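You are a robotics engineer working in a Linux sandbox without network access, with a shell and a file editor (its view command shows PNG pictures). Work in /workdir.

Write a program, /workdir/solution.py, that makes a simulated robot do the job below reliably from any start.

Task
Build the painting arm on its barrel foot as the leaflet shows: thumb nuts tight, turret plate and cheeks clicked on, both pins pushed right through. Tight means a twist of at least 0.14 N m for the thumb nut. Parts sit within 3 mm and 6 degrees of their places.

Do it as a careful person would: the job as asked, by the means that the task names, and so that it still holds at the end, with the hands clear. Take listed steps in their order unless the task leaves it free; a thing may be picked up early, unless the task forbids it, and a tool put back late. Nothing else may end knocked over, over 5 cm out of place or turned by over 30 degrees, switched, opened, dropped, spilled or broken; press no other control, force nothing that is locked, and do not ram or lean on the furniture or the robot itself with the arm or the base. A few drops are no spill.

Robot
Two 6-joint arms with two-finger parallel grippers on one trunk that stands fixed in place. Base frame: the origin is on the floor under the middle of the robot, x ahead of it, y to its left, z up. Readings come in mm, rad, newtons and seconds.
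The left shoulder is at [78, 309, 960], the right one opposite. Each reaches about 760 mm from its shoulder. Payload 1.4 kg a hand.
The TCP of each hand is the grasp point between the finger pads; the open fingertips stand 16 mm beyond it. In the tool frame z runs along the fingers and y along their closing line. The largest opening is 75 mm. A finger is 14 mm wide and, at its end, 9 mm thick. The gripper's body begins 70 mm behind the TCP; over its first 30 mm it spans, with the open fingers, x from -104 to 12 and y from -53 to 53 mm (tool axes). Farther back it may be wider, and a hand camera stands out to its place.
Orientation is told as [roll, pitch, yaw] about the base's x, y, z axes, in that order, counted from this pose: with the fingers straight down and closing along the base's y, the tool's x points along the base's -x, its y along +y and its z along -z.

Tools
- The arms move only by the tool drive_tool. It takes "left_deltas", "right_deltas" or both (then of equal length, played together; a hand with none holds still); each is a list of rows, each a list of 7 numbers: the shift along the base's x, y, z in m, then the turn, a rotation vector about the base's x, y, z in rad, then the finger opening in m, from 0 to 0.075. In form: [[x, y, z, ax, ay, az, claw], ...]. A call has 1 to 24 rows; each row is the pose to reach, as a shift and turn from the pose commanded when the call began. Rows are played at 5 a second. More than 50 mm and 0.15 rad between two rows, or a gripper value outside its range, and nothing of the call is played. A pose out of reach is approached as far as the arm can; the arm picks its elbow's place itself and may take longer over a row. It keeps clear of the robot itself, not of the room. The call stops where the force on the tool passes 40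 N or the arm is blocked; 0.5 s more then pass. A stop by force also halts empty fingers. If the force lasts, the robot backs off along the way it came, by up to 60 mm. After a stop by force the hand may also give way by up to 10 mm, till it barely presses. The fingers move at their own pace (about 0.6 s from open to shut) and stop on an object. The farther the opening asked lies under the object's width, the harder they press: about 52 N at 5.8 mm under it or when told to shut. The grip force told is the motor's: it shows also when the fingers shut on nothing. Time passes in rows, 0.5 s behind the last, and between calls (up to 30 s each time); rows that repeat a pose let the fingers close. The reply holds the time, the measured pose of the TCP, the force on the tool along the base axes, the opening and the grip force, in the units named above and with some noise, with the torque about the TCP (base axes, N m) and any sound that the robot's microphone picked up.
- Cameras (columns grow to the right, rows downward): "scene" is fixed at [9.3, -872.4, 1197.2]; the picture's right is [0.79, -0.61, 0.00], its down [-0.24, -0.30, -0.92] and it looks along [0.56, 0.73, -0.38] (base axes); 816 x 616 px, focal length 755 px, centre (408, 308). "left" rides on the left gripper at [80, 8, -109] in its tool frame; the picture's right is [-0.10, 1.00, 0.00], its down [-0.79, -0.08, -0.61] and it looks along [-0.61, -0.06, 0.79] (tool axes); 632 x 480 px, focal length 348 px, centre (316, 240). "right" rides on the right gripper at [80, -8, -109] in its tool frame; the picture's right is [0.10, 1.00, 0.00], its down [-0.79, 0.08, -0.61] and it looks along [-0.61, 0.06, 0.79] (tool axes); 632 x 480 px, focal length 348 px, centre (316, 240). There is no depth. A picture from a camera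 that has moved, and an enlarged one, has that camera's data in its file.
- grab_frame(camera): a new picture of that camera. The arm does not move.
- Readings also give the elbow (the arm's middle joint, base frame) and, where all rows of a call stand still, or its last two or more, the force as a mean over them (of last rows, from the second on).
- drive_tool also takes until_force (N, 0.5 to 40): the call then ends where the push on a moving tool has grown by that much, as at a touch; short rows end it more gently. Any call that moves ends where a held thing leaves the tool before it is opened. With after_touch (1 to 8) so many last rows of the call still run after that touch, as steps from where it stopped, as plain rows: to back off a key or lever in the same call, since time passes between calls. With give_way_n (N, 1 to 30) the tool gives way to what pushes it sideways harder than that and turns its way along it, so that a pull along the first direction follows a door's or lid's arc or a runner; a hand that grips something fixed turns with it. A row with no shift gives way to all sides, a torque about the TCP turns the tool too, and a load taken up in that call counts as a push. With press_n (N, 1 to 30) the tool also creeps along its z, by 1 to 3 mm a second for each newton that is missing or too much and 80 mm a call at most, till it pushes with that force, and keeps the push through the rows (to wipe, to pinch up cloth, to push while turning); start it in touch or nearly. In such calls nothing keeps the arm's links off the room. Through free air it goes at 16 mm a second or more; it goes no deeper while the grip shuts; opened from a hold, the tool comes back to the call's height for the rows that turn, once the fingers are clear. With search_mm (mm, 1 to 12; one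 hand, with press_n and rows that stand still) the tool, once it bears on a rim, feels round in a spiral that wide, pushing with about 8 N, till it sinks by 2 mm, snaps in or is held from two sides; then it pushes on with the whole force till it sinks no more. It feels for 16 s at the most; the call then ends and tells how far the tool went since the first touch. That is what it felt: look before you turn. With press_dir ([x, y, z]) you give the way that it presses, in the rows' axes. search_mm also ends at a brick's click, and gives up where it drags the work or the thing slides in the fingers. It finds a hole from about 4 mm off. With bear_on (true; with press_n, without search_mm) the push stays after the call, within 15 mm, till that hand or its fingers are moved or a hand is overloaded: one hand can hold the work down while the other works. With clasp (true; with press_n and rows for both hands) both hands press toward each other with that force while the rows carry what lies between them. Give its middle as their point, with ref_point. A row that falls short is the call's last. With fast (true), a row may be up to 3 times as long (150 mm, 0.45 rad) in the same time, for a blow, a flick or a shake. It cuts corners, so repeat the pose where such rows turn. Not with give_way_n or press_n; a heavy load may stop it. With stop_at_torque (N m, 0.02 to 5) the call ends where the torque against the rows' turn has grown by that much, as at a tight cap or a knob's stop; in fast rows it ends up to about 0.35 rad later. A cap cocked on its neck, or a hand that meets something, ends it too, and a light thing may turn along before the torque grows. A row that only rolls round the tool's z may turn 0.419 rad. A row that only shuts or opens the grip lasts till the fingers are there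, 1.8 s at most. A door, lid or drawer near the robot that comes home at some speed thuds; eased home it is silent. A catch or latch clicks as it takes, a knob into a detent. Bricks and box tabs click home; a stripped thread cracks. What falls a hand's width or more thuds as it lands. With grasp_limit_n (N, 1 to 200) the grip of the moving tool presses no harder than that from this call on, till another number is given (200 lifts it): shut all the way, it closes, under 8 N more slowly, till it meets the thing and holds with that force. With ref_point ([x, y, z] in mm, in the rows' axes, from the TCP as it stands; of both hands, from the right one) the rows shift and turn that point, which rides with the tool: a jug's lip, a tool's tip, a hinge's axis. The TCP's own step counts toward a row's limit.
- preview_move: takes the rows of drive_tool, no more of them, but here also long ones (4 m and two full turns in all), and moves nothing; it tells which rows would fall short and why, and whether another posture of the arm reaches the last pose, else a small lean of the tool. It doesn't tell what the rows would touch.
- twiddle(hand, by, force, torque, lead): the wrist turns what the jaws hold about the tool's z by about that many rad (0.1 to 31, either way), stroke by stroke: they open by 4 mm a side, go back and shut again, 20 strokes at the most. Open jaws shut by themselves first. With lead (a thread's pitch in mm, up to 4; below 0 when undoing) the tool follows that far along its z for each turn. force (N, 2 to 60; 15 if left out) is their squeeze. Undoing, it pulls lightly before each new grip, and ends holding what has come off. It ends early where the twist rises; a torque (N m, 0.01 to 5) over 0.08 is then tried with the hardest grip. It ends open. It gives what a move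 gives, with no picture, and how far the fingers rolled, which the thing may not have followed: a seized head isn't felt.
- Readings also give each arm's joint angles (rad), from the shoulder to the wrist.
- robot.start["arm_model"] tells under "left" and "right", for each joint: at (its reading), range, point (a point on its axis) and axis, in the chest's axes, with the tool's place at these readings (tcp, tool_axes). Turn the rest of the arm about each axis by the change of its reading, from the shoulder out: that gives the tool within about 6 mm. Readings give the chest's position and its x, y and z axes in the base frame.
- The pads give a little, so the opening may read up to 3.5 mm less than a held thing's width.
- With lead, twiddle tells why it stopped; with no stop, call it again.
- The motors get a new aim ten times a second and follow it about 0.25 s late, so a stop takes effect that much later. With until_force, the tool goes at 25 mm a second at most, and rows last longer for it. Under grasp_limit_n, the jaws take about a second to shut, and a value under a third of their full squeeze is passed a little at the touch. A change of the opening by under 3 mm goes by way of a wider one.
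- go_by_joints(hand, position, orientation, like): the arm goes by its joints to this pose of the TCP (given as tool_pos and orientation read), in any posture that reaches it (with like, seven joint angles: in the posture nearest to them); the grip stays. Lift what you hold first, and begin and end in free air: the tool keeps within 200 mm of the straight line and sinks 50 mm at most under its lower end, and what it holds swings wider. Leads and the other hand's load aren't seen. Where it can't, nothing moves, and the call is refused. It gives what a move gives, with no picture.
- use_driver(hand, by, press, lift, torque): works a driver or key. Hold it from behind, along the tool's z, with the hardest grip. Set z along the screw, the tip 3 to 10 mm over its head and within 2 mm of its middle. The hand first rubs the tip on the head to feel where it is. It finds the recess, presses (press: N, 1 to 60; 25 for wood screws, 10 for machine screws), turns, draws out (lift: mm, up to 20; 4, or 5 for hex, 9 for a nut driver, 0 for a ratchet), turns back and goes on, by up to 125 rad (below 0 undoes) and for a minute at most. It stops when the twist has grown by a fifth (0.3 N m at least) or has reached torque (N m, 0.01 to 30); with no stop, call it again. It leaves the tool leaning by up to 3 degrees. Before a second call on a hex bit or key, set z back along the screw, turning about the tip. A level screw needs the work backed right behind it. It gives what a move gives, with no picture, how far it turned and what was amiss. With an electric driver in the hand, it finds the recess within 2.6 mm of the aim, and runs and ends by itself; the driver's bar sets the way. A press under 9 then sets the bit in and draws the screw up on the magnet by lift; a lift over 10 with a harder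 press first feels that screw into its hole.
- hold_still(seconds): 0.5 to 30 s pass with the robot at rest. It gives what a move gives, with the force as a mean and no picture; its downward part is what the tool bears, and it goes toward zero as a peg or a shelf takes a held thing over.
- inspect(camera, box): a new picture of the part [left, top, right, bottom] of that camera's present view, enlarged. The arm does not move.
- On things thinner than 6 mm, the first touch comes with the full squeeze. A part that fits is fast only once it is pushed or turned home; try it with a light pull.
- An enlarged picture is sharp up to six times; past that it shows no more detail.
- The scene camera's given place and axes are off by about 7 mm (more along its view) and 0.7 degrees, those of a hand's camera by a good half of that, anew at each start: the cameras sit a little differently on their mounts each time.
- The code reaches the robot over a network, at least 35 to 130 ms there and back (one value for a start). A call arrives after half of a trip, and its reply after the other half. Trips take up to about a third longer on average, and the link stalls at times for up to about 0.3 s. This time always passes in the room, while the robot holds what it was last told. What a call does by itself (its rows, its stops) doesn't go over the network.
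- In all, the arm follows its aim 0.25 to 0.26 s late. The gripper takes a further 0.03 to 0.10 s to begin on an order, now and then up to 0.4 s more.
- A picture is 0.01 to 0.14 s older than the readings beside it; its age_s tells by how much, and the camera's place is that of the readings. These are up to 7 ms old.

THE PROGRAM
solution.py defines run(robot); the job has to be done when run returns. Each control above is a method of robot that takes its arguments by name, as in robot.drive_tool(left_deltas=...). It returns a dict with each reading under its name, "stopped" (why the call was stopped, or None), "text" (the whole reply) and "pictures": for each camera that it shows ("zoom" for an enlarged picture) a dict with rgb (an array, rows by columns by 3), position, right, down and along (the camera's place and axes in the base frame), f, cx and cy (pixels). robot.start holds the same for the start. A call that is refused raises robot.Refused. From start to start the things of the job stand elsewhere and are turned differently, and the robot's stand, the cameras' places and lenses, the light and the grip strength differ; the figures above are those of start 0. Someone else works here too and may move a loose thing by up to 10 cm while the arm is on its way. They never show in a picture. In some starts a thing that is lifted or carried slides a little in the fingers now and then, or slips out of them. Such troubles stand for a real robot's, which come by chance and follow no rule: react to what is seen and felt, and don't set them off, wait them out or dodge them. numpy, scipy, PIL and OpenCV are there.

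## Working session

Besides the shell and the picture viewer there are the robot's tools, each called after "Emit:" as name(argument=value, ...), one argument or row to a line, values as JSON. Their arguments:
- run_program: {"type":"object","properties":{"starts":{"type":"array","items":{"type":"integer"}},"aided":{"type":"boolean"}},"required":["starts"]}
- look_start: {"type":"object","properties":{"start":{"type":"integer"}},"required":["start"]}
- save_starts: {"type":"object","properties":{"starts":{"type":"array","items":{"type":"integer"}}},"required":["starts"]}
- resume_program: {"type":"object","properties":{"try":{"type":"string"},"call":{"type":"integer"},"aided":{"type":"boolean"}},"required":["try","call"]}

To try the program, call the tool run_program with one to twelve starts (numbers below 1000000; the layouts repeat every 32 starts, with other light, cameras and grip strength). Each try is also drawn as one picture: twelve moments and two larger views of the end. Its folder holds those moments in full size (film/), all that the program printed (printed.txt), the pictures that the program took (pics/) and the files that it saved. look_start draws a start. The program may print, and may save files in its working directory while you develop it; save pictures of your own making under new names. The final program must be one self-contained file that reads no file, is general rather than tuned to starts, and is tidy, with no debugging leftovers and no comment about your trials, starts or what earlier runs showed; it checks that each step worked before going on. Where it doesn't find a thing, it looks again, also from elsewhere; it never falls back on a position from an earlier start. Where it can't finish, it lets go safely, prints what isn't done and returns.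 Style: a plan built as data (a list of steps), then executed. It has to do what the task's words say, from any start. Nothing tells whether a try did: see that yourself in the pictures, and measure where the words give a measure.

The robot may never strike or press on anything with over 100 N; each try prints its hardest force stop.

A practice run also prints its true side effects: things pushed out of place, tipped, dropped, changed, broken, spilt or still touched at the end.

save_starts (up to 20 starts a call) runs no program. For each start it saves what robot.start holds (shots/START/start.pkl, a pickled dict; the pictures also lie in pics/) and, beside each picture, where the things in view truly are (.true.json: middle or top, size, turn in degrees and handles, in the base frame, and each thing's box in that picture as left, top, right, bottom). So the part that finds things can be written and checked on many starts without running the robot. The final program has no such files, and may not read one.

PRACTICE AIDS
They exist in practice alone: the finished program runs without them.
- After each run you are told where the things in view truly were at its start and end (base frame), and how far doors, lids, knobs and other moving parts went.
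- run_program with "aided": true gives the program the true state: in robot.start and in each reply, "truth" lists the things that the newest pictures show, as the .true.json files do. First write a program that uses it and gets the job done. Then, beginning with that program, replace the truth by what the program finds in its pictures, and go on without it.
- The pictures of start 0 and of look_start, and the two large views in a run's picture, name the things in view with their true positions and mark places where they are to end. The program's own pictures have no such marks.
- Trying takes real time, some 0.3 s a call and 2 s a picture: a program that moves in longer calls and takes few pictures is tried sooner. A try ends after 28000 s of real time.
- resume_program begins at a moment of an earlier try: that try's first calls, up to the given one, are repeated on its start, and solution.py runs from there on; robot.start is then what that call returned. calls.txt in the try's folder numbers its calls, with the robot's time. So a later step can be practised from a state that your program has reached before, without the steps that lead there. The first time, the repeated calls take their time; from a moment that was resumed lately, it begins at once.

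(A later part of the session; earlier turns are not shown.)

```bash
cd /workdir; sed -n 1,260p src/70_build.py
```

```text
# ---------------------------------------------------------------- handling parts

class Handler(Scout):
    def examine(self, arm, part, *doubts):
        """Measures the part from where the hand is, and gives it up as lost if it isn't there."""
        views = self.watch(arm, part.centre, 2 * part.shape.radius + 25)
        seen = self.refit(part, views, *doubts)
        show("examine", views, [(part.shape, part.T)])  # DEV
        if not seen:
            self.lose(part)
            raise Trouble("the part is not where it should be")
        return views

    def refit_held(self, arm, views):
        part, tool = arm.load, arm.tool()
        slides = [levered(spread((s, 0.6, s), (1.5, 3 * s, 1.5), tool[:3, :3]), part.centre - put(tool, 7 * EZ)) for s in (2, 5)]
        seen = self.refit(part, views, spread(0.4, 0.7), *slides)
        part.in_hand = inv(tool) @ part.T
        if not seen:
            raise Trouble("the part has shifted in the fingers")

    def approach(self, part, move):
        """How wide to open the fingers for the move, and the pose to look at the part from."""
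        grasp, room = part.T @ move.relabel @ move.grasp, self.room(part)
        way_in = np.array([backed(grasp, back) for back in (0, 10, 20)])
        opening = move.width and next((move.width + extra for extra in (20, 14)
                                       if room.takes_hand(way_in, move.width + extra + 2, TIGHT).all()), move.width + 8)
        room = self.room()
        for back, height in ((60, 70), (45, 60), (35, 45), (35, 0)):
            T = backed(grasp, back)
            T = shifted(T, max(0, height - put(T, 16 * EZ)[2]) * EZ)
            q = move.arm.joints(T)
            if leeway(q) > 0.06 and room.takes_path(move.arm, np.array([q]), ROOMY, [opening]):
                break
        return T, opening

    def draw_near(self, part, move):
        """Brings the hand before the part and measures it anew; returns the tool's pose for the move."""
        arm = move.arm
        self.take_up(arm)
        self.travel(arm, *self.approach(part, move))
        self.review()
        if self.lost:
            raise Trouble("a part has been moved")
        before = part.T
        views = self.examine(arm, part, spread(0.5, 1), spread((4, 4, 1), (2, 2, 8)))
        if len(part.kind.flips) > 1 and not part.handled:
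            sights = sights_of(views, self.bodies(part), part.centre, part.shape.radius + 8)
            fits = [judged(part.kind, part.T @ flip, False, 1.2, sights, None, 2000) for flip in part.kind.flips]
            log("flips", [(f.score, f.evidence) for f in fits])  # DEV
            part.T = max(fits, key=lambda fit: fit.evidence * (1.15 if fit is fits[0] else 1)).T
        grasp = part.T @ move.relabel @ move.grasp
        if pieces(before, part.T, 20) > 3 or not self.room(part).takes_hand(
                shifted(grasp, 1.5 * EZ)[None], max(arm.opening - 3, 0), TIGHT)[0]:
            raise Trouble("the part lies otherwise than it seemed to")
        part.T, part.handled = part.T @ move.relabel, True
        self.shunned.append(grasp)
        return grasp

    def pick(self, part, move, lift):
        arm, grasp = move.arm, self.draw_near(part, move)
        self.glide(arm, backed(grasp, 24))
        for _ in range(2):
            stopped = self.straight(arm, grasp, 5, until_force=15)["stopped"]
            log("at grasp", gap(arm.tool(), grasp), arm.force)  # DEV
            if norm(gap(arm.tool(), grasp)[:3]) < 1.7:
                break
            if not stopped:
                arm.aim_checks = 1
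                arm.check_aim()
        opening = arm.opening
        if norm(gap(arm.tool(), grasp)[:3]) < 5:
            self.grip(arm, move.width - 7)
        log("closed", move.width, arm.width, gap(arm.tool(), grasp), arm.force)  # DEV
        if abs(arm.width + 1.3 - move.width) > 2:
            self.grip(arm, opening)
            self.straight(arm, backed(arm.tool(), 35), 10)
            self.examine(arm, part, spread(0.5, 1), spread((4, 4, 1), (2, 2, 8)))
            raise Trouble("the fingers did not close on the part")
        views = self.look(arm, (part.centre, 2 * part.shape.radius + 15))
        tool = arm.tool()
        miss = gap(pose(), inv(tool) @ grasp) * (1, 0, 1, 0, 1, 0)
        part.T = tool @ nudged(pose(), miss) @ inv(move.grasp)
        part.cov = spread((0.6, 0.6, 0.6), (1, 1.5, 1), tool[:3, :3])
        self.refit(part, views, spread(0, 0))
        show("closed", views, [(part.shape, part.T), *arm.bodies()[:2]])  # DEV
        arm.load, part.in_hand, part.stuck, part.clarity = part, inv(tool) @ part.T, False, 0.0
        if self.straight(arm, shifted(tool, lift), 10, until_force=25)["stopped"]:
            self.release(arm)
            raise Trouble("the part would not come free")
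        self.shunned.pop()
        log("lifted", arm.width, gap(pose(), part.in_hand @ move.grasp))  # DEV

    def release(self, arm):
        part, arm.load = arm.load, None
        reply = self.drive(arm, [], arm.width + 9.5, 1)
        if part:
            part.clicked |= "snap" in reply.get("heard", "")
        self.straight(arm, backed(arm.tool(), 35), 10)

    def put_down(self, arm, rest):
        part = arm.load
        self.travel(arm, shifted(rest, 15 * EZ) @ inv(part.in_hand))
        with contextlib.suppress(Trouble):
            self.refit_held(arm, self.watch(arm, part.centre, 2 * part.shape.radius + 25))
        self.glide(arm, shifted(rest, 5 * EZ) @ inv(part.in_hand))
        self.straight(arm, shifted(rest, -1.5 * EZ) @ inv(part.in_hand), 1.5)
        log("put down", gap(part.T, rest), arm.force)  # DEV
        self.release(arm)
        part.T, part.cov = rest, lying_doubt(1.5, 2, False)
        self.examine(arm, part, spread(0, 0), spread((4, 4, 1), (2, 2, 8)))

    def set_aside(self, arm):
        """Puts what the hand holds down on the mat, in whatever way its hold allows."""
        part, room = arm.load, self.room(arm.load)
        held = Grasps(np.array(part.kind.variants)[:, None] @ inv(part.in_hand), vec(arm.width), vec(0))
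        holds = Holds(room, [arm], part.kind, held)
        rests = [T @ part.kind.variants[costs.argmin()]
                 for T, _, _ in sorted(holds.stopovers, key=lambda s: s[1].min() + s[2])[:20]
                 for costs in [holds.at(T)] if np.isfinite(costs.min())]
        lowest = np.r_[put(part.T, part.shape.hull), put(arm.tool(), FINGER_TIP.hull)][:, 2].min()
        rests += [shifted(part.T, spot - (*part.centre[:2], lowest - 3)) for spot in holds.spots()]
        for rest in rests:
            if room.passable(arm, shifted(rest, 15 * EZ) @ inv(part.in_hand), arm.width, part):
                return self.put_down(arm, rest)
        raise Trouble("there is no place to put the part down")

    def drag(self, part, move):
        """Drags the part along under the shut fingertips."""
        arm, shift = move.arm, gap(part.T, move.rest)[:3]
        start = self.draw_near(part, move)
        self.glide(arm, shifted(start, 6 * EZ))
        self.straight(arm, shifted(start, -5 * EZ), 3, until_force=8)
        path = [shifted(arm.aimed(), share * shift) for share in np.linspace(0, 1, 21)[1:]]
        self.press(arm, -EZ, 3, 4, path)
        log("dragged", shift, gap(start, arm.tool()), arm.force)  # DEV
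        part.T = shifted(part.T, gap(start, arm.tool())[:3] * (1, 1, 0))
        self.straight(arm, backed(shifted(arm.tool(), 20 * EZ), 25), 10)
        self.lose(part)
        self.search()


# ---------------------------------------------------------------- fitting parts

PITCH, RUNNING_GRIP, FULL_GRIP, TIGHT_TWIST = 1.0, 15, 200, 0.25


class Fitter(Handler):
    def goal(self, step):
        parent = self.fitted.get(step.on)
        return (parent.T if parent else self.goal(next(s for s in PLAN if s.name == step.on))) @ pose(step.place)

    def miss(self, part, step):
        """The shift and turn that would bring the part's nose, or that of a look-alike pose, to its place."""
        goal = self.goal(step) @ pose(step.nose)
        V = max(step.kind.variants, key=lambda V: ((part.T @ V)[:3, :3] * goal[:3, :3]).sum())
        return gap(part.T @ V @ pose(step.nose), goal)

    def short(self, part, step):
        return self.miss(part, step)[:3] @ step.way

    def aside(self, part, step):
        miss = self.miss(part, step)[:3]
        return miss - (miss @ step.way) * step.way

    def tilt(self, part, step):
        turn = self.miss(part, step)[3:]
        return norm(np.cross(turn, step.way) if len(step.kind.variants) > 4 else turn)

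    def engaged(self, part, step):
        return (norm(self.aside(part, step)) < 3.5 and self.tilt(part, step) < 10 * DEG
                and -3 < self.short(part, step) < step.stroke + 2)

    def on_rim(self, part, step):
        return self.short(part, step) > step.stroke - 3.5

    def tool_at(self, arm, step, short):
        """The tool's pose with the held part that far short of its place."""
        return shifted(self.goal(step), -short * step.way) @ inv(arm.load.in_hand)

    def sight(self, arm, step):
        """Measures the held part and the one that takes it."""
        part, parent = arm.load, self.fitted[step.on]
        mouth = put(shifted(self.goal(step), -step.stroke * step.way), step.nose)
        views = self.watch(arm, (mouth + part.centre) / 2, 2 * part.shape.radius + norm(mouth - part.centre) / 2 + 25)
        self.refit(parent, views, spread(0.2, 0.2), spread((1.5, 1.5, 0.5), 1.2))
        self.refit_held(arm, views)
        show("sight", views, [(part.shape, part.T), (parent.shape, parent.T)])  # DEV
        log("MISS", self.miss(part, step), arm.force)  # DEV

    def line_up(self, arm, step):
        for _ in range(4):
            arm.aim_checks = min(arm.aim_checks, 1)
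            self.glide(arm, self.tool_at(arm, step, step.stroke + 4))
            self.sight(arm, step)
            if norm(self.aside(arm.load, step)) < 1.0:
                break

    def depth(self, arm, step):
        """How far short of its place the hand has room to bring the part."""
        room = self.room(arm.load)
        for short in np.arange(step.slacks[0], step.slacks[-1] + 3.1):
            tool = self.tool_at(arm, step, short)
            if leeway(arm.joints(tool)) > 0.04 and all(room.takes_hand(tool[None], arm.width + extra, TIGHT)[0] for extra in (1, 7)):
                return short
        raise Trouble("the hand has no room with the part held so")

    def push(self, arm, step, depth):
        """Pushes the part in, slowly at the mouth, till it is that far short of its place or meets something."""
        part, end = arm.load, depth - (2 if depth == step.slacks[0] else 0.5)
        for _ in range(3):
            now = self.short(part, step)
            shorts = [*np.arange(now - 0.8, step.stroke - 3, -0.8), *np.arange(min(now, step.stroke) - 3, end, -3.5), end]
            stopped = self.through(arm, [self.tool_at(arm, step, s) for s in shorts], until_force=8)["stopped"]
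            log("pushed", self.miss(part, step), arm.force)  # DEV
            if self.short(part, step) < depth + 1.5 and not self.on_rim(part, step):
                return
            if not stopped or self.short(part, step) > now - 1.5 or -1 < step.stroke - self.short(part, step) < 3.5:
                break
        self.sight(arm, step)

    def wipe(self, arm, step):
        """Slides the part that bears on the rim across its hole, with a light push."""
        aside = self.aside(arm.load, step)
        middle = self.tool_at(arm, step, step.stroke - 3.5)
        self.through(arm, [shifted(middle, far * unit(aside))
                           for far in (*np.arange(-norm(aside), 2.6, 0.6), 1.5, 0.5, 0)])

    def insert(self, arm, step):
        part = arm.load
        self.travel(arm, self.tool_at(arm, step, step.stroke + 12))
        self.sight(arm, step)
        self.shunned.append(self.tool_at(arm, step, 0))
        for attempt in range(5):
            self.line_up(arm, step)
            depth = self.depth(arm, step)
            self.push(arm, step, depth)
            if self.on_rim(part, step):
                if attempt % 2:
                    self.press(arm, step.way, 4, 10, search_mm=7)
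                else:
                    self.wipe(arm, step)
                log("felt", attempt, self.miss(part, step), arm.force)  # DEV
                self.push(arm, step, depth)
            if not self.on_rim(part, step):
                if step.finish == "click" and not part.clicked:
                    self.press(arm, step.way, 12, 10)
                    self.sight(arm, step)
                if part.clicked or self.short(part, step) < step.slacks[-1] + 3.5:
                    return self.shunned.pop()
            out = step.stroke + 5 - self.short(part, step)
            if self.straight(arm, shifted(arm.tool(), -out * step.way), 5, until_force=25)["stopped"]:
                return None
            arm.aim_checks = 0
            arm.check_aim()
        raise Trouble("the part would not go in")

    def poke(self, part, step, beyond):
        """Pushes the part home with the shut fingertips, aiming that far beyond its place."""
        pokes, left, room = pokes_at(vec(*step.back), step.way), max(self.short(part, step), 0), self.room()
```

```bash
cd /workdir; sed -n 261,500p src/70_build.py; cat dev/harness.py; cat dev/lg.sh
```

```text
        holds = Holds(Room(self.bodies(part) + self.furniture + [(part.shape, self.goal(step))]), self.arms,
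                      part.kind, pokes, self.shunned)
        for a, _, k in holds.distinct(holds.at(self.goal(step), step.way, left + 5), 30):
            arm, poke = self.arms[a], pokes.tools[0, k]
            if room.passable(arm, shifted(self.goal(step) @ poke, -(left + 15) * step.way), 0):
                break
        else:
            raise Trouble("no fingertip can get at the part")
        log("poke", arm.hand, left, poke)  # DEV
        self.take_up(arm)
        self.travel(arm, shifted(self.goal(step) @ poke, -(left + 15) * step.way), 0)
        views = self.examine(arm, part, spread(0.5, 1))
        self.refit(self.fitted[step.on], views, spread(0.2, 0.2))
        home = self.goal(step) @ poke
        self.glide(arm, shifted(home, -left * step.way))
        reply = self.straight(arm, shifted(home, (4 + beyond) * step.way), 2.5, until_force=10 + 2 * beyond)
        part.clicked |= "snap" in reply.get("heard", "")
        left = np.clip(gap(arm.tool(), home)[:3] @ step.way + 4, 0, left)
        log("poked", gap(arm.tool(), home), arm.force)  # DEV
        part.T = shifted(self.goal(step), -left * step.way)
        self.straight(arm, shifted(arm.tool(), -20 * step.way), 10)
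        self.examine(arm, part, spread(0.7, 1), spread(1 + 3 * np.abs(step.way), 3))

    def screw(self, nut, step):
        """Turns the nut down, stroke by stroke, and tightens it."""
        room = self.room()
        for arm, grasp, sweep in Holds(self.room(nut), self.arms, NUT, None, self.shunned).sweeps(self.goal(step)):
            if room.passable(arm, backed(self.goal(step) @ grasp, 40), 28):
                break
        else:
            raise Trouble("the fingers have no room to turn the nut")
        log("sweep", arm.hand, grasp, sweep / DEG)  # DEV

        def turned_to(a):
            return shifted(self.goal(step), height * EZ) @ pose(R=rz(-a)) @ grasp

        def stroke(end, pace, grip, twist):
            """Turns the nut with that grip, lets go and turns back; returns how far it got if the twist stopped it."""
            self.drive(arm, [], 0, 1, grasp_limit_n=grip)
            held, start = abs(arm.width - 18.8) < 2, arm.tool()
            stopped = held and self.through(arm, map(turned_to, np.linspace(0, end, int(end / pace) + 2)[1:]),
                                            stop_at_torque=twist)["stopped"]
            got = -gap(start, arm.tool())[5]
            log("stroke", grip, arm.width, got / DEG, arm.torque * 100, arm.force)  # DEV
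            self.drive(arm, [], 28, 1, grasp_limit_n=FULL_GRIP)
            self.through(arm, map(turned_to, np.linspace(got, 0, int(abs(got) / 0.13) + 3)[1:]))
            if not held:
                self.straight(arm, backed(arm.tool(), 35), 10)
                raise Trouble("the fingers did not close on the nut")
            return got if stopped else None

        def measured():
            nut.T, nut.cov = shifted(self.goal(step), height * EZ), spread((0.3, 0.3, 0.8), 0.3)
            self.examine(arm, nut, spread(0, 0))
            log("NUT", self.short(nut, step))  # DEV
            return self.short(nut, step)

        height = self.short(nut, step)
        self.take_up(arm)
        self.travel(arm, backed(turned_to(0), 35), 28)
        height = measured()
        self.glide(arm, turned_to(0))
        heights = [height]
        while height > 0.6 and (len(heights) < 4 or height < heights[-4] - 0.8):
            for _ in range(3 if height > 1.3 else 1):
                height -= PITCH * sweep / (2 * np.pi)
                if stroke(sweep, 0.13, RUNNING_GRIP, 0.12) is not None:
                    break
            heights.append(height := measured())
        tight = 0
        while height < 1.5 and tight < 2 and len(heights) < 30:
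            got = stroke(min(sweep, 1.0), 0.035, FULL_GRIP, TIGHT_TWIST)
            tight = 0 if got is None else tight + 1
            heights.append(height)
        height = measured()
        self.straight(arm, backed(arm.tool(), 35), 10)
        if tight < 2 or height > 1.2:
            raise Trouble("the nut did not come tight")


# ---------------------------------------------------------------- carrying out the plan

class Builder(Fitter):
    def part_for(self, step):
        parts = [part for part in self.loose() if part.kind is step.kind]
        if len(parts) == 1:
            return parts[0]
        return min(parts, key=lambda part: (not self.engaged(part, step),
                                            Holds(self.room(part), self.arms, part.kind).at(part.T, rough=True).min()))

    def way_out(self, part, step):
        """The way along which the part sits where it is, and how far it has to go back to come free."""
        if self.engaged(part, step):
            return step.way, step.stroke + 8 - self.short(part, step)
        sunk = -self.room(part).headroom(put(part.T, part.shape.cover(4)), 1).min()
        return -EZ, float(np.clip(sunk + 6, 20, 80))

    def next_move(self, part, planner, direct=True):
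        """The best first move that the arm has room for, and the lift that it begins with."""
        holds, room = Holds(self.room(part), self.arms, part.kind, None, self.shunned), self.room()
        way, far = self.way_out(part, planner.step)
        for move in planner.moves(holds.at(part.T, way, far), direct):
            if room.passable(move.arm, *self.approach(part, move)) and planner.deliverable(move):
                return move, -far * way
        for move in planner.drags(part.T, holds)[:25]:
            if room.passable(move.arm, *self.approach(part, move)):
                return move, None
        raise Trouble("there is no way to take hold of the part")

    def advance(self, part, planner, direct=True):
        """Makes the next move with the part; returns the arm if that now holds it for its place."""
        move, lift = self.next_move(part, planner, direct)
        log("plan", move.arm.hand, move.cost, move.width, move.rest, part.T @ move.relabel @ move.grasp)  # DEV
        if lift is None:
            return self.drag(part, move)
        self.pick(part, move, lift)
        return move.arm if move.rest is None else self.put_down(move.arm, move.rest)

    def rooms_to_come(self, step):
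        """The step's part, the room as it will be at that step, and the room that is free both now and then."""
        loose, added = self.loose(), []
        for earlier in PLAN[:PLAN.index(step) + 1]:
            if earlier.name not in self.fitted:
                loose.remove(part := next(p for p in loose if p.kind is earlier.kind))
                added.append((part.shape, self.goal(earlier)))
        stay = [(MAT, pose()), (STANDS, pose()), *[(p.shape, p.T) for p in [*loose, *self.fitted.values()]]]
        return part, Room(stay + added[:-1] + self.furniture), Room(self.bodies(part) + added[:-1] + self.furniture)

    def make_ready(self, step):
        """Moves the step's part now, if it lies out of reach or the growing work would bar the way to it."""
        for _ in range(4):
            part, later, both = self.rooms_to_come(step)
            planner = Planner(both, self.arms, step, self.goal(step), None, self.shunned)
            then, now = (planner.value(Holds(room, self.arms, part.kind).at(part.T)) for room in (later, self.room(part)))
            log("ready", step.name, then, now)  # DEV
            if then < now + 1.5:
                return
            self.advance(part, planner, direct=False)

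    def bring(self, part, step):
        """Brings the part into its place, or as near to it as the hand has room."""
        for _ in range(6):
            arm = self.advance(part, Planner(self.room(part), self.arms, step, self.goal(step), None, self.shunned))
            if arm:
                break
        else:
            raise Trouble("the part could not be turned the right way")
        self.insert(arm, step)
        left = max(self.short(part, step), 0)
        self.release(arm)
        if step.finish in ("seat", "click"):
            part.T, part.cov = shifted(self.goal(step), -left / 2 * step.way), spread(0.4 + left / 3 * np.abs(step.way), 1)
        self.examine(arm, part, spread(0.5, 1), spread(1 + 3 * np.abs(step.way), 3))
        log("LET GO", self.miss(part, step), part.clicked)  # DEV

    def seated(self, part, step):
        if step.finish == "click":
            return part.clicked
        return self.short(part, step) < 1.5 and norm(self.aside(part, step)) < 2.5 and self.tilt(part, step) < 5 * DEG

    def fit(self, step):
        part = self.part_for(step)
        if not part.clicked and (part.stuck or not self.engaged(part, step)):
            self.bring(part, step)
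        if not part.clicked and not self.engaged(part, step):
            raise Trouble("the part did not stay in its place")
        if step.finish == "screw":
            part.stuck = self.short(part, step) > step.stroke - 3.5
            if part.stuck:
                raise Trouble("the nut is not on its thread")
            self.screw(part, step)
        else:
            for beyond in (2.5, 4, 6) if step.back else ():
                if not self.seated(part, step):
                    self.poke(part, step, beyond * (2.5 if step.finish == "click" else 1))
            part.stuck = not self.seated(part, step)
            if part.stuck:
                raise Trouble("the part is not home")
        log("PLACED", step.name, self.miss(part, step))  # DEV
        self.fitted[step.name] = part

    def clear_hands(self):
        for arm in self.arms:
            if arm.load:
                self.set_aside(arm)
        for arm in self.arms:
            try:
                self.park(arm)
            except Trouble:
                self.straight(arm, shifted(backed(arm.tool(), 30), 25 * EZ), 8, until_force=15)
                self.park(arm)

    def persist(self, action, step, tries):
        """Tries the action till it works; after a trouble it clears the hands and looks where the parts are."""
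        self.shunned, trouble = [], None
        for _ in range(tries):
            try:
                if trouble:
                    self.clear_hands()
                    self.review()
                if self.lost:
                    self.search()
                return action(step)
            except (Trouble, self.robot.Refused) as error:
                log("TROUBLE", step.name, error)  # DEV
                trouble = error
        raise Trouble(f"{step.name}: {trouble}")

    def inspect_work(self):
        """Measures the fitted parts once more, from several sides."""
        middle = vec(0, 0, 110)
        views = [view for arm in self.arms for view in self.visit(arm, [(middle, 0)], 330, (middle, 260))]
        views.append(self.scene_view(middle, 260))
        show("work", views, [(p.shape, p.T) for p in self.fitted.values()])  # DEV
        for step in PLAN:
            if step.name in self.fitted:
                part = self.fitted[step.name]
                self.refit(part, views, spread(0.5, 1), spread(2, 3))
                log("WORK", step.name, self.miss(part, step))  # DEV

    def build(self):
        if not self.arms:
            self.set_up()
            for step in PLAN:
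                if ONLY and step.name not in ONLY: continue  # DEV
                if not step.home:
                    with contextlib.suppress(Trouble):
                        self.persist(self.make_ready, step, 3)
        for step in PLAN:
            if ONLY and step.name not in ONLY: continue  # DEV
            if step.name not in self.fitted:
                checkpoint(self, step.name)  # DEV
                if step.name == UPTO: return  # DEV
                self.persist(self.fit, step, 8)
        self.inspect_work()
"""Dev harness: logging robot, checkpoints, offline replay."""
import os
os.environ.setdefault('OMP_NUM_THREADS','1');os.environ.setdefault('OPENBLAS_NUM_THREADS','1')
import lib,pickle,time,io,json,traceback,glob
from lib import *
cv2.setNumThreads(1)
STATE=dict(n=0,t=0,f=None,t0=time.process_time(),ov=0,dir='.')
def fmt(x):
    if isinstance(x,(float,np.floating)): return '%.2f'%x
    if isinstance(x,np.ndarray) and x.shape==(6,): return '[%.1f %.1f %.1f|%.1f %.1f %.1f]'%(*x[:3],*(x[3:]/DEG))
    if isinstance(x,np.ndarray) and x.shape==(4,4): return fmt(gap(pose(),x))
    if isinstance(x,np.ndarray): return '['+' '.join('%.1f'%v for v in x.ravel())+']'
    if isinstance(x,(tuple,list)): return '('+' '.join(map(fmt,x))+')'
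    return str(x)
def log(*a):
    if STATE['f'] is None: STATE['f']=open(STATE['dir']+'/log.txt','w')
    STATE['f'].write('%d '%STATE['n']+' '.join(map(fmt,a))+'\n');STATE['f'].flush()
def show(tag,views,bodies):
    os.makedirs(STATE['dir']+'/ov',exist_ok=True)
    for k,v in enumerate(views):
        cv2.imwrite(STATE['dir']+'/ov/%04d_%s_%d.jpg'%(STATE['n'],tag.replace(' ','_'),k),draw(v,bodies,'%d %s'%(STATE['n'],tag))[...,::-1],[1,90])
lib.log=log;lib.show=show
NAMED={id(v):k for k,v in vars(lib).items() if isinstance(v,(Kind,Shape))}
NAMED.update({id(v.shape):k+'.shape' for k,v in vars(lib).items() if isinstance(v,Kind)})
NAMED.update({id(v):'PLAN[%d]'%k for k,v in enumerate(PLAN)});NAMED.update({id(v):'FINGERS[%d]'%k for k,v in FINGERS.items()})
NAMED.update({id(v):'LIMBS[%d]'%k for k,v in enumerate(LIMBS)})
def slim(d): return {k:v for k,v in d.items() if k not in('lifted','tint','mat','masks')}
def unslim(v,d): v.__dict__.update(d);v.masks={};v.lifted=cv2.GaussianBlur(LIFT[v.rgb],(0,0),0.7)
View.__getstate__=lambda s:slim(s.__dict__);View.__setstate__=unslim
class P(pickle.Pickler):
    def persistent_id(s,o): return 'None' if isinstance(o,(Logged,Replay)) else NAMED.get(id(o))
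class U(pickle.Unpickler):
    def persistent_load(s,k): return eval(k,vars(lib))
def dump(o,path):
    with open(path,'wb') as f: P(f).dump(o)
def load(path): return U(open(path,'rb')).load()
def strip(r):
    r=dict(r);r['pictures']={k:{a:b for a,b in p.items() if a!='rgb'} for k,p in r.get('pictures',{}).items()};return r
import hashlib
def key(r): return hashlib.md5(repr([r.get('time_s'),r.get('right_tool_pos'),r.get('left_force')]+[(k,p['rgb'][::9,::9].sum()) for k,p in r.get('pictures',{}).items()]).encode()).hexdigest()[:12]
class Logged:
    def __init__(s,robot,n=0):
        s.robot=robot;s.start=robot.start;s.Refused=robot.Refused;s.f=open('replies.pkl','wb');STATE['n']=n;s.truth=robot.start.get('truth',[])
        pickle.dump((n,'start',{},strip(s.start)),s.f)
    def __getattr__(s,name):
        def f(**k):
            STATE['n']+=1
            try: r=getattr(s.robot,name)(**k)
            except s.Refused as e: log('REFUSED',name,e);raise
            STATE['key']=key(r);pickle.dump((STATE['n'],name,k,strip(r)),s.f);s.f.flush();s.truth=r.get('truth',s.truth)
            if name not in('grab_frame','inspect'):
                extra=[l for l in r['text'].split('\n') if l.strip() and l.split(':')[0] not in r and 'picture' not in l[:12]]
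                if extra or r['stopped']: log('  >',name,{a:b for a,b in k.items() if 'deltas' not in a},'STOP %s'%r['stopped'] if r['stopped'] else '',' / '.join(extra)[:420])
            return r
        return f
def replies(run):
    f=open(run+'/replies.pkl','rb');o=[]
    while True:
        try: o.append(pickle.load(f))
        except EOFError: return o
@functools.cache
def pic_numbers(run):
    nums=sorted({int(os.path.basename(f).split('_')[0]) for f in glob.glob(run+'/pics/*.png')});calls=[x[0] for x in replies(run) if x[1] in('grab_frame','inspect')]
    return {0:0,**dict(zip(calls,nums[len(nums)-len(calls):]))}
def with_rgb(run,n,r):
    r=dict(r);r['pictures']={k:dict(p,rgb=cv2.imread(f'{run}/pics/{pic_numbers(run)[n]:03d}_{k}.png')[...,::-1].copy()) for k,p in r['pictures'].items()};return r
class Replay:
    Refused=KeyError
    def __init__(s,run,n=0):
        s.run=run;s.R={x[0]:x for x in replies(run)};STATE['n']=n;STATE['dir']='/workdir/view'
        if n==0: s.start=with_rgb(run,0,s.R[0][3])
    def __getattr__(s,name):
        def f(**k):
            STATE['n']+=1;n,nm,_,r=s.R[STATE['n']]
            if nm!=name: raise SystemExit(f'replay diverged at {n}: {nm} vs {name}')
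            return with_rgb(s.run,n,r)
        return f
def checkpoint(b,tag=''):
    path='ck_%d_%s.pkl'%(STATE['n'],STATE.get('key'));dump(b,path);log('CHECKPOINT',tag,'cpu %.0f'%time.process_time())
lib.checkpoint=checkpoint
def resync(b,arm):
    if MODE.get('resync') and not getattr(arm,'synced',0) and not arm.load:
        W=pose(arm.read[:3,3]-limb_poses(arm.side,arm.q)[3][:3,3])@arm.aim;arm.synced=1
        b.call('go_by_joints',hand=arm.hand,position=W[:3,3].round(1).tolist(),orientation=Rotation.from_matrix(W[:3,:3]@DOWN).as_euler('xyz').tolist())
lib.resync=resync;MODE={}
def begin(robot):
    """A fresh Builder, or the one of the checkpoint named in dev/mode.json when resumed."""
    mode=json.load(open('/workdir/dev/mode.json'));mode.update(mode.get(os.getcwd().split('start')[-1],{}));MODE.update(mode);lib.ONLY=mode.get('only');log(os.getcwd())
    if robot.start.get('time_s',1)==0: return Builder(Logged(robot)),mode
    f=sorted(glob.glob('/workdir/runs/*/ck_*_%s.pkl'%key(robot.start))) or glob.glob('/workdir/runs/%s*/ck_%d_*.pkl'%(mode['run'],mode['call']))
    b=load(f[-1]);b.robot=Logged(robot,int(os.path.basename(f[-1]).split('_')[1]));log('resumed',f[-1]);return b,mode
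name_of=lib.name_of=lambda k:NAMED[id(k)]
#!/bin/bash
# lg.sh RUN [from-regex] [to-regex]: the log without the chatter
f=$(ls -d /workdir/runs/$1* | head -1)/log.txt
grep -v -e ' look ' -e ' find ' -e flips ${KEEP:+-e zzzz} $f | { [ -n "$REFIT" ] && cat || grep -v refit; } | sed -e 's/STOP stopped in/STOP/; s/the force on the tool changed by as much as was asked.*//; s/.press_dir.: \[[^]]*\]//; s/drive_tool//' | sed -n "/${2:-.}/,/${3:-END}/p" | cut -c1-${W:-210}
```

```bash
cd /workdir; echo '{}' > dev/mode.json; cat dev/lib.py | head -40; df -h /workdir | tail -1; du -sh runs
```

```text
import glob,os,pickle,sys,time,json
for _f in sorted(glob.glob('/workdir/src/[0-9]*.py')): exec(compile(open(_f).read(),_f,'exec'))
np.set_printoptions(precision=2,suppress=True,linewidth=170)
def sheet(ims,cols):
    h=max(i.shape[0] for i in ims);w=max(i.shape[1] for i in ims);rows=(len(ims)+cols-1)//cols
    o=np.zeros((rows*h,cols*w,3),np.uint8)
    for k,i in enumerate(ims): o[k//cols*h:k//cols*h+i.shape[0],k%cols*w:k%cols*w+i.shape[1]]=i
    return o
def save(ims,c,name='a',scale=1):
    o=sheet(ims,c)
    if scale!=1: o=cv2.resize(o,None,fx=scale,fy=scale,interpolation=cv2.INTER_AREA)
    cv2.imwrite(f'/workdir/view/{name}.png',np.ascontiguousarray(o[...,::-1]))
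def gam(i,g=.65): return (255*(i/255.)**g).astype(np.uint8)
def draw(v,bodies,text='',im=None,col=((255,0,0),(0,255,0),(0,255,255),(255,0,255),(255,255,0))):
    im=gam(v.rgb) if im is None else im
    for k,(s,T) in enumerate(bodies):
        P=v.outline(s,T,v.obstacles([b for j,b in enumerate(bodies) if j!=k],put(T,s.centre),s.radius),900)[0]
        for u in v.pixel(P): cv2.circle(im,(int((u[0]-.5)*16),int((u[1]-.5)*16)),10,col[k%len(col)],-1,cv2.LINE_AA,4)
    if text: cv2.putText(im,text,(3,18),0,.6,(0,0,0),3);cv2.putText(im,text,(3,18),0,.6,(255,255,0),1)
    return im
def ortho(v,T,w,h,s,step=5):
    W,H=int(w*s),int(h*s);u,vv=np.meshgrid((np.arange(W)-W/2)/s,(H/2-np.arange(H))/s)
    im=gam(sample(v.rgb,v.pixel(put(T,np.stack([u,vv,0*u],-1)))),.6);o=im.copy()
    for x in np.arange(-400,400,step):
        c=(255,0,0) if x%(2*step)==0 else (0,160,255)
        a=int(round(W/2+x*s));cv2.line(o,(a,0),(a,H),c);a=int(round(H/2-x*s));cv2.line(o,(0,a),(W,a),c)
    im=cv2.addWeighted(im,.75,o,.25,0)
    for x in np.arange(-400,400,2*step):
        cv2.putText(im,f'{x:g}',(int(W/2+x*s)-8,12),0,.4,(255,0,0));cv2.putText(im,f'{x:g}',(0,int(H/2-x*s)+4),0,.4,(255,0,0))
    return im
/dev/vda        252G  3.9G   78G   5% /
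2.3G	runs
```

Emit:
run_program(
  starts=[9,15,13,1],
)

```text
start 9: the program ran to its end; ended at 2052 s after 1699 calls; force stops 0; side effects: none; picture: runs/021_start9/film.png
truly, at the start (base frame, mm): base servo middle [436.0, 380.0, 770.0], turned -74.0 degrees; battery middle [254.0, 344.0, 764.0], turned -140.0 degrees; spacer middle [575.0, 133.0, 746.0], turned 74.0 degrees; spacer middle [308.0, 330.0, 746.0], turned 112.0 degrees; bridge plate middle [375.0, 120.0, 762.0], turned -90.0 degrees; bearing ring middle [380.0, 200.0, 763.0], turned -90.0 degrees; upper link middle [490.0, -325.0, 809.0], turned -90.0 degrees; forearm middle [563.0, -54.0, 759.0], turned -99.0 degrees; shoulder pin middle [296.0, -135.0, 767.0], turned -90.0 degrees; elbow pin middle [290.0, -195.0, 767.0], turned -90.0 degrees; wrist block middle [265.0, -375.0, 760.0], turned -38.0 degrees; wrist servo middle [482.0, -416.0, 755.0], turned 39.0 degrees; pink wrist brush middle [330.0, -315.0, 799.0], turned -90.0 degrees; thumb nut middle [306.0, 250.0, 758.0], turned -164.0 degrees; thumb nut middle [324.0, 370.0, 746.0], turned -39.0 degrees; turret plate middle [480.0, 182.0, 765.0], turned -90.0 degrees
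truly, at the end (base frame, mm): base servo middle [410.0, 6.0, 800.0], turned -90.0 degrees; battery middle [411.0, -38.0, 788.0], turned 90.0 degrees; spacer middle [368.0, -5.0, 804.0], turned 79.0 degrees; spacer middle [453.0, -5.0, 804.0], turned -3.0 degrees; bridge plate middle [411.0, -5.0, 812.0], turned -90.0 degrees; upper link middle [410.0, 19.0, 882.0], turned -90.0 degrees; forearm middle [410.0, 0.0, 927.0], turned -89.0 degrees; shoulder pin middle [406.0, 19.0, 864.0], turned -90.0 degrees; elbow pin middle [407.0, 18.0, 926.0], turned -90.0 degrees; wrist block middle [411.0, -66.0, 934.0], turned -90.0 degrees; wrist servo middle [411.0, -50.0, 949.0], turned -90.0 degrees; pink wrist brush middle [330.0, -315.0, 799.0], turned -90.0 degrees; thumb nut middle [368.0, -5.0, 821.0], turned 174.0 degrees; thumb nut middle [452.0, -5.0, 821.0], turned -67.0 degrees; turret plate middle [410.0, 2.0, 826.0], turned -90.0 degrees; shoulder cheek middle [395.0, 20.0, 849.0], turned -90.0 degrees
tep.name}: {trouble}")
lib.Trouble: wrist servo: the part is not home

start 15: the program ran to its end; ended at 2522 s after 2073 calls; force stops 0; side effects: none; picture: runs/021_start15/film.png
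truly, at the start (base frame, mm): base servo middle [285.0, 159.0, 782.0], turned 2.0 degrees; battery middle [572.0, 360.0, 776.0], turned 105.0 degrees; spacer middle [509.0, 446.0, 746.0], turned -159.0 degrees; spacer middle [529.0, 401.0, 746.0], turned -59.0 degrees; bridge plate middle [425.0, 170.0, 762.0], turned -90.0 degrees; bearing ring middle [430.0, 250.0, 763.0], turned -90.0 degrees; upper link middle [540.0, -275.0, 809.0], turned -90.0 degrees; forearm middle [433.0, -207.0, 771.0], turned 162.0 degrees; shoulder pin middle [346.0, -85.0, 767.0], turned -90.0 degrees; elbow pin middle [340.0, -145.0, 767.0], turned -90.0 degrees; wrist block middle [601.0, 142.0, 756.0], turned 97.0 degrees; wrist servo middle [266.0, -76.0, 755.0], turned -141.0 degrees; pink wrist brush middle [380.0, -265.0, 799.0], turned -90.0 degrees; thumb nut middle [364.0, 299.0, 758.0], turned 170.0 degrees; thumb nut middle [391.0, 359.0, 758.0], turned 63.0 degrees; turret plate middle [530.0, 232.0, 765.0], turned -90.0 degrees
truly, at the end (base frame, mm): base servo middle [460.0, 55.0, 800.0], turned -90.0 degrees; battery middle [461.0, 12.0, 788.0], turned 90.0 degrees; spacer middle [419.0, 45.0, 804.0], turned 117.0 degrees; bridge plate middle [461.0, 45.0, 812.0], turned -91.0 degrees; upper link middle [460.0, 68.0, 882.0], turned -89.0 degrees; forearm middle [460.0, 49.0, 927.0], turned -89.0 degrees; shoulder pin middle [456.0, 69.0, 864.0], turned 86.0 degrees; elbow pin middle [458.0, 68.0, 926.0], turned -89.0 degrees; wrist block middle [462.0, -16.0, 934.0], turned -90.0 degrees; wrist servo middle [462.0, 0.0, 949.0], turned -90.0 degrees; pink wrist brush middle [380.0, -265.0, 799.0], turned -90.0 degrees; thumb nut middle [419.0, 45.0, 821.0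], turned 143.0 degrees; thumb nut middle [503.0, 45.0, 821.0], turned 43.0 degrees; turret plate middle [460.0, 52.0, 826.0], turned -89.0 degrees; shoulder cheek middle [475.0, 69.0, 849.0], turned -89.0 degrees; shoulder cheek middle [445.0, 69.0, 849.0], turned -89.0 degrees
tep.name}: {trouble}")
lib.Trouble: wrist servo: the part is not home

start 13: the program ran to its end; ended at 1587 s after 1148 calls; force stops 0; side effects: pa fore is still touched; picture: runs/021_start13/film.png
truly, at the start (base frame, mm): base servo middle [307.0, 57.0, 782.0], turned -167.0 degrees; battery middle [334.0, -26.0, 776.0], turned -179.0 degrees; spacer middle [331.0, 179.0, 758.0], turned -153.0 degrees; spacer middle [527.0, 337.0, 746.0], turned -4.0 degrees; bridge plate middle [425.0, 120.0, 762.0], turned -90.0 degrees; bearing ring middle [430.0, 200.0, 763.0], turned -90.0 degrees; upper link middle [540.0, -325.0, 809.0], turned -90.0 degrees; forearm middle [627.0, -240.0, 764.0], turned 26.0 degrees; shoulder pin middle [346.0, -135.0, 767.0], turned -90.0 degrees; elbow pin middle [340.0, -195.0, 767.0], turned -90.0 degrees; wrist block middle [590.0, -32.0, 760.0], turned -174.0 degrees; wrist servo middle [504.0, -343.0, 767.0], turned -172.0 degrees; pink wrist brush middle [380.0, -315.0, 799.0], turned -90.0 degrees; thumb nut middle [377.0, 198.0, 758.0], turned -151.0 degrees; thumb nut middle [360.0, 385.0, 746.0], turned -69.0 degrees; turret plate middle [530.0, 182.0, 765.0], turned -90.0 degrees
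truly, at the end (base frame, mm): base servo middle [460.0, 5.0, 800.0], turned -90.0 degrees; spacer middle [503.0, -5.0, 804.0], turned -143.0 degrees; spacer middle [418.0, -4.0, 804.0], turned 176.0 degrees; bridge plate middle [461.0, -5.0, 812.0], turned -91.0 degrees; upper link middle [460.0, 20.0, 882.0], turned -90.0 degrees; forearm middle [630.0, -239.0, 841.0], turned 26.0 degrees; shoulder pin middle [458.0, 20.0, 863.0], turned -90.0 degrees; elbow pin middle [340.0, -195.0, 767.0], turned -90.0 degrees; wrist block middle [330.0, -261.0, 763.0], turned -120.0 degrees; wrist servo middle [483.0, -320.0, 758.0], turned -160.0 degrees; pink wrist brush middle [380.0, -315.0, 799.0], turned -90.0 degrees; thumb nut middle [502.0, -5.0, 821.0], turned -176.0 degrees; thumb nut middle [418.0, -5.0, 821.0], turned -109.0 degrees; turret plate middle [460.0, 2.0, 826.0], turned -90.0 degrees; shoulder cheek middle [445.0, 20.0, 849.0], turned -90.0 degrees; shoulder cheek middle [475.0, 19.0, 849.0], turned -90.0 degrees
}: {trouble}")
lib.Trouble: forearm: there is no free way for the arm

start 1: the program ran to its end; ended at 3725 s after 2878 calls; force stops 0; side effects: none; picture: runs/021_start1/film.png
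truly, at the start (base frame, mm): base servo middle [286.0, 227.0, 782.0], turned 26.0 degrees; battery middle [339.0, 6.0, 776.0], turned 22.0 degrees; spacer middle [612.0, 184.0, 746.0], turned 121.0 degrees; spacer middle [258.0, 64.0, 746.0], turned -40.0 degrees; bridge plate middle [425.0, 170.0, 762.0], turned -90.0 degrees; bearing ring middle [430.0, 250.0, 763.0], turned -90.0 degrees; upper link middle [540.0, -275.0, 809.0], turned -90.0 degrees; forearm middle [609.0, -69.0, 754.0], turned 154.0 degrees; shoulder pin middle [346.0, -85.0, 767.0], turned -90.0 degrees; elbow pin middle [340.0, -145.0, 767.0], turned -90.0 degrees; wrist block middle [618.0, 105.0, 751.0], turned -133.0 degrees; wrist servo middle [381.0, -183.0, 767.0], turned -42.0 degrees; pink wrist brush middle [380.0, -265.0, 799.0], turned -90.0 degrees; thumb nut middle [365.0, 250.0, 758.0], turned 142.0 degrees; thumb nut middle [426.0, 427.0, 746.0], turned 127.0 degrees; turret plate middle [530.0, 232.0, 765.0], turned -90.0 degrees
truly, at the end (base frame, mm): base servo middle [461.0, 55.0, 800.0], turned -90.0 degrees; spacer middle [419.0, 45.0, 804.0], turned 121.0 degrees; spacer middle [503.0, 45.0, 804.0], turned -36.0 degrees; bridge plate middle [461.0, 45.0, 812.0], turned -90.0 degrees; upper link middle [460.0, 69.0, 882.0], turned -89.0 degrees; forearm middle [461.0, 49.0, 927.0], turned -89.0 degrees; shoulder pin middle [457.0, 69.0, 864.0], turned -89.0 degrees; elbow pin middle [458.0, 68.0, 926.0], turned -89.0 degrees; wrist block middle [462.0, -16.0, 934.0], turned -90.0 degrees; wrist servo middle [462.0, 0.0, 949.0], turned -90.0 degrees; pink wrist brush middle [380.0, -265.0, 799.0], turned -90.0 degrees; thumb nut middle [503.0, 45.0, 821.0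], turned 118.0 degrees; thumb nut middle [419.0, 45.0, 821.0], turned 100.0 degrees; turret plate middle [461.0, 52.0, 826.0], turned -89.0 degrees; shoulder cheek middle [476.0, 69.0, 849.0], turned -90.0 degrees; shoulder cheek middle [446.0, 69.0, 849.0], turned -89.0 degrees
tep.name}: {trouble}")
lib.Trouble: wrist servo: the part is not home
```

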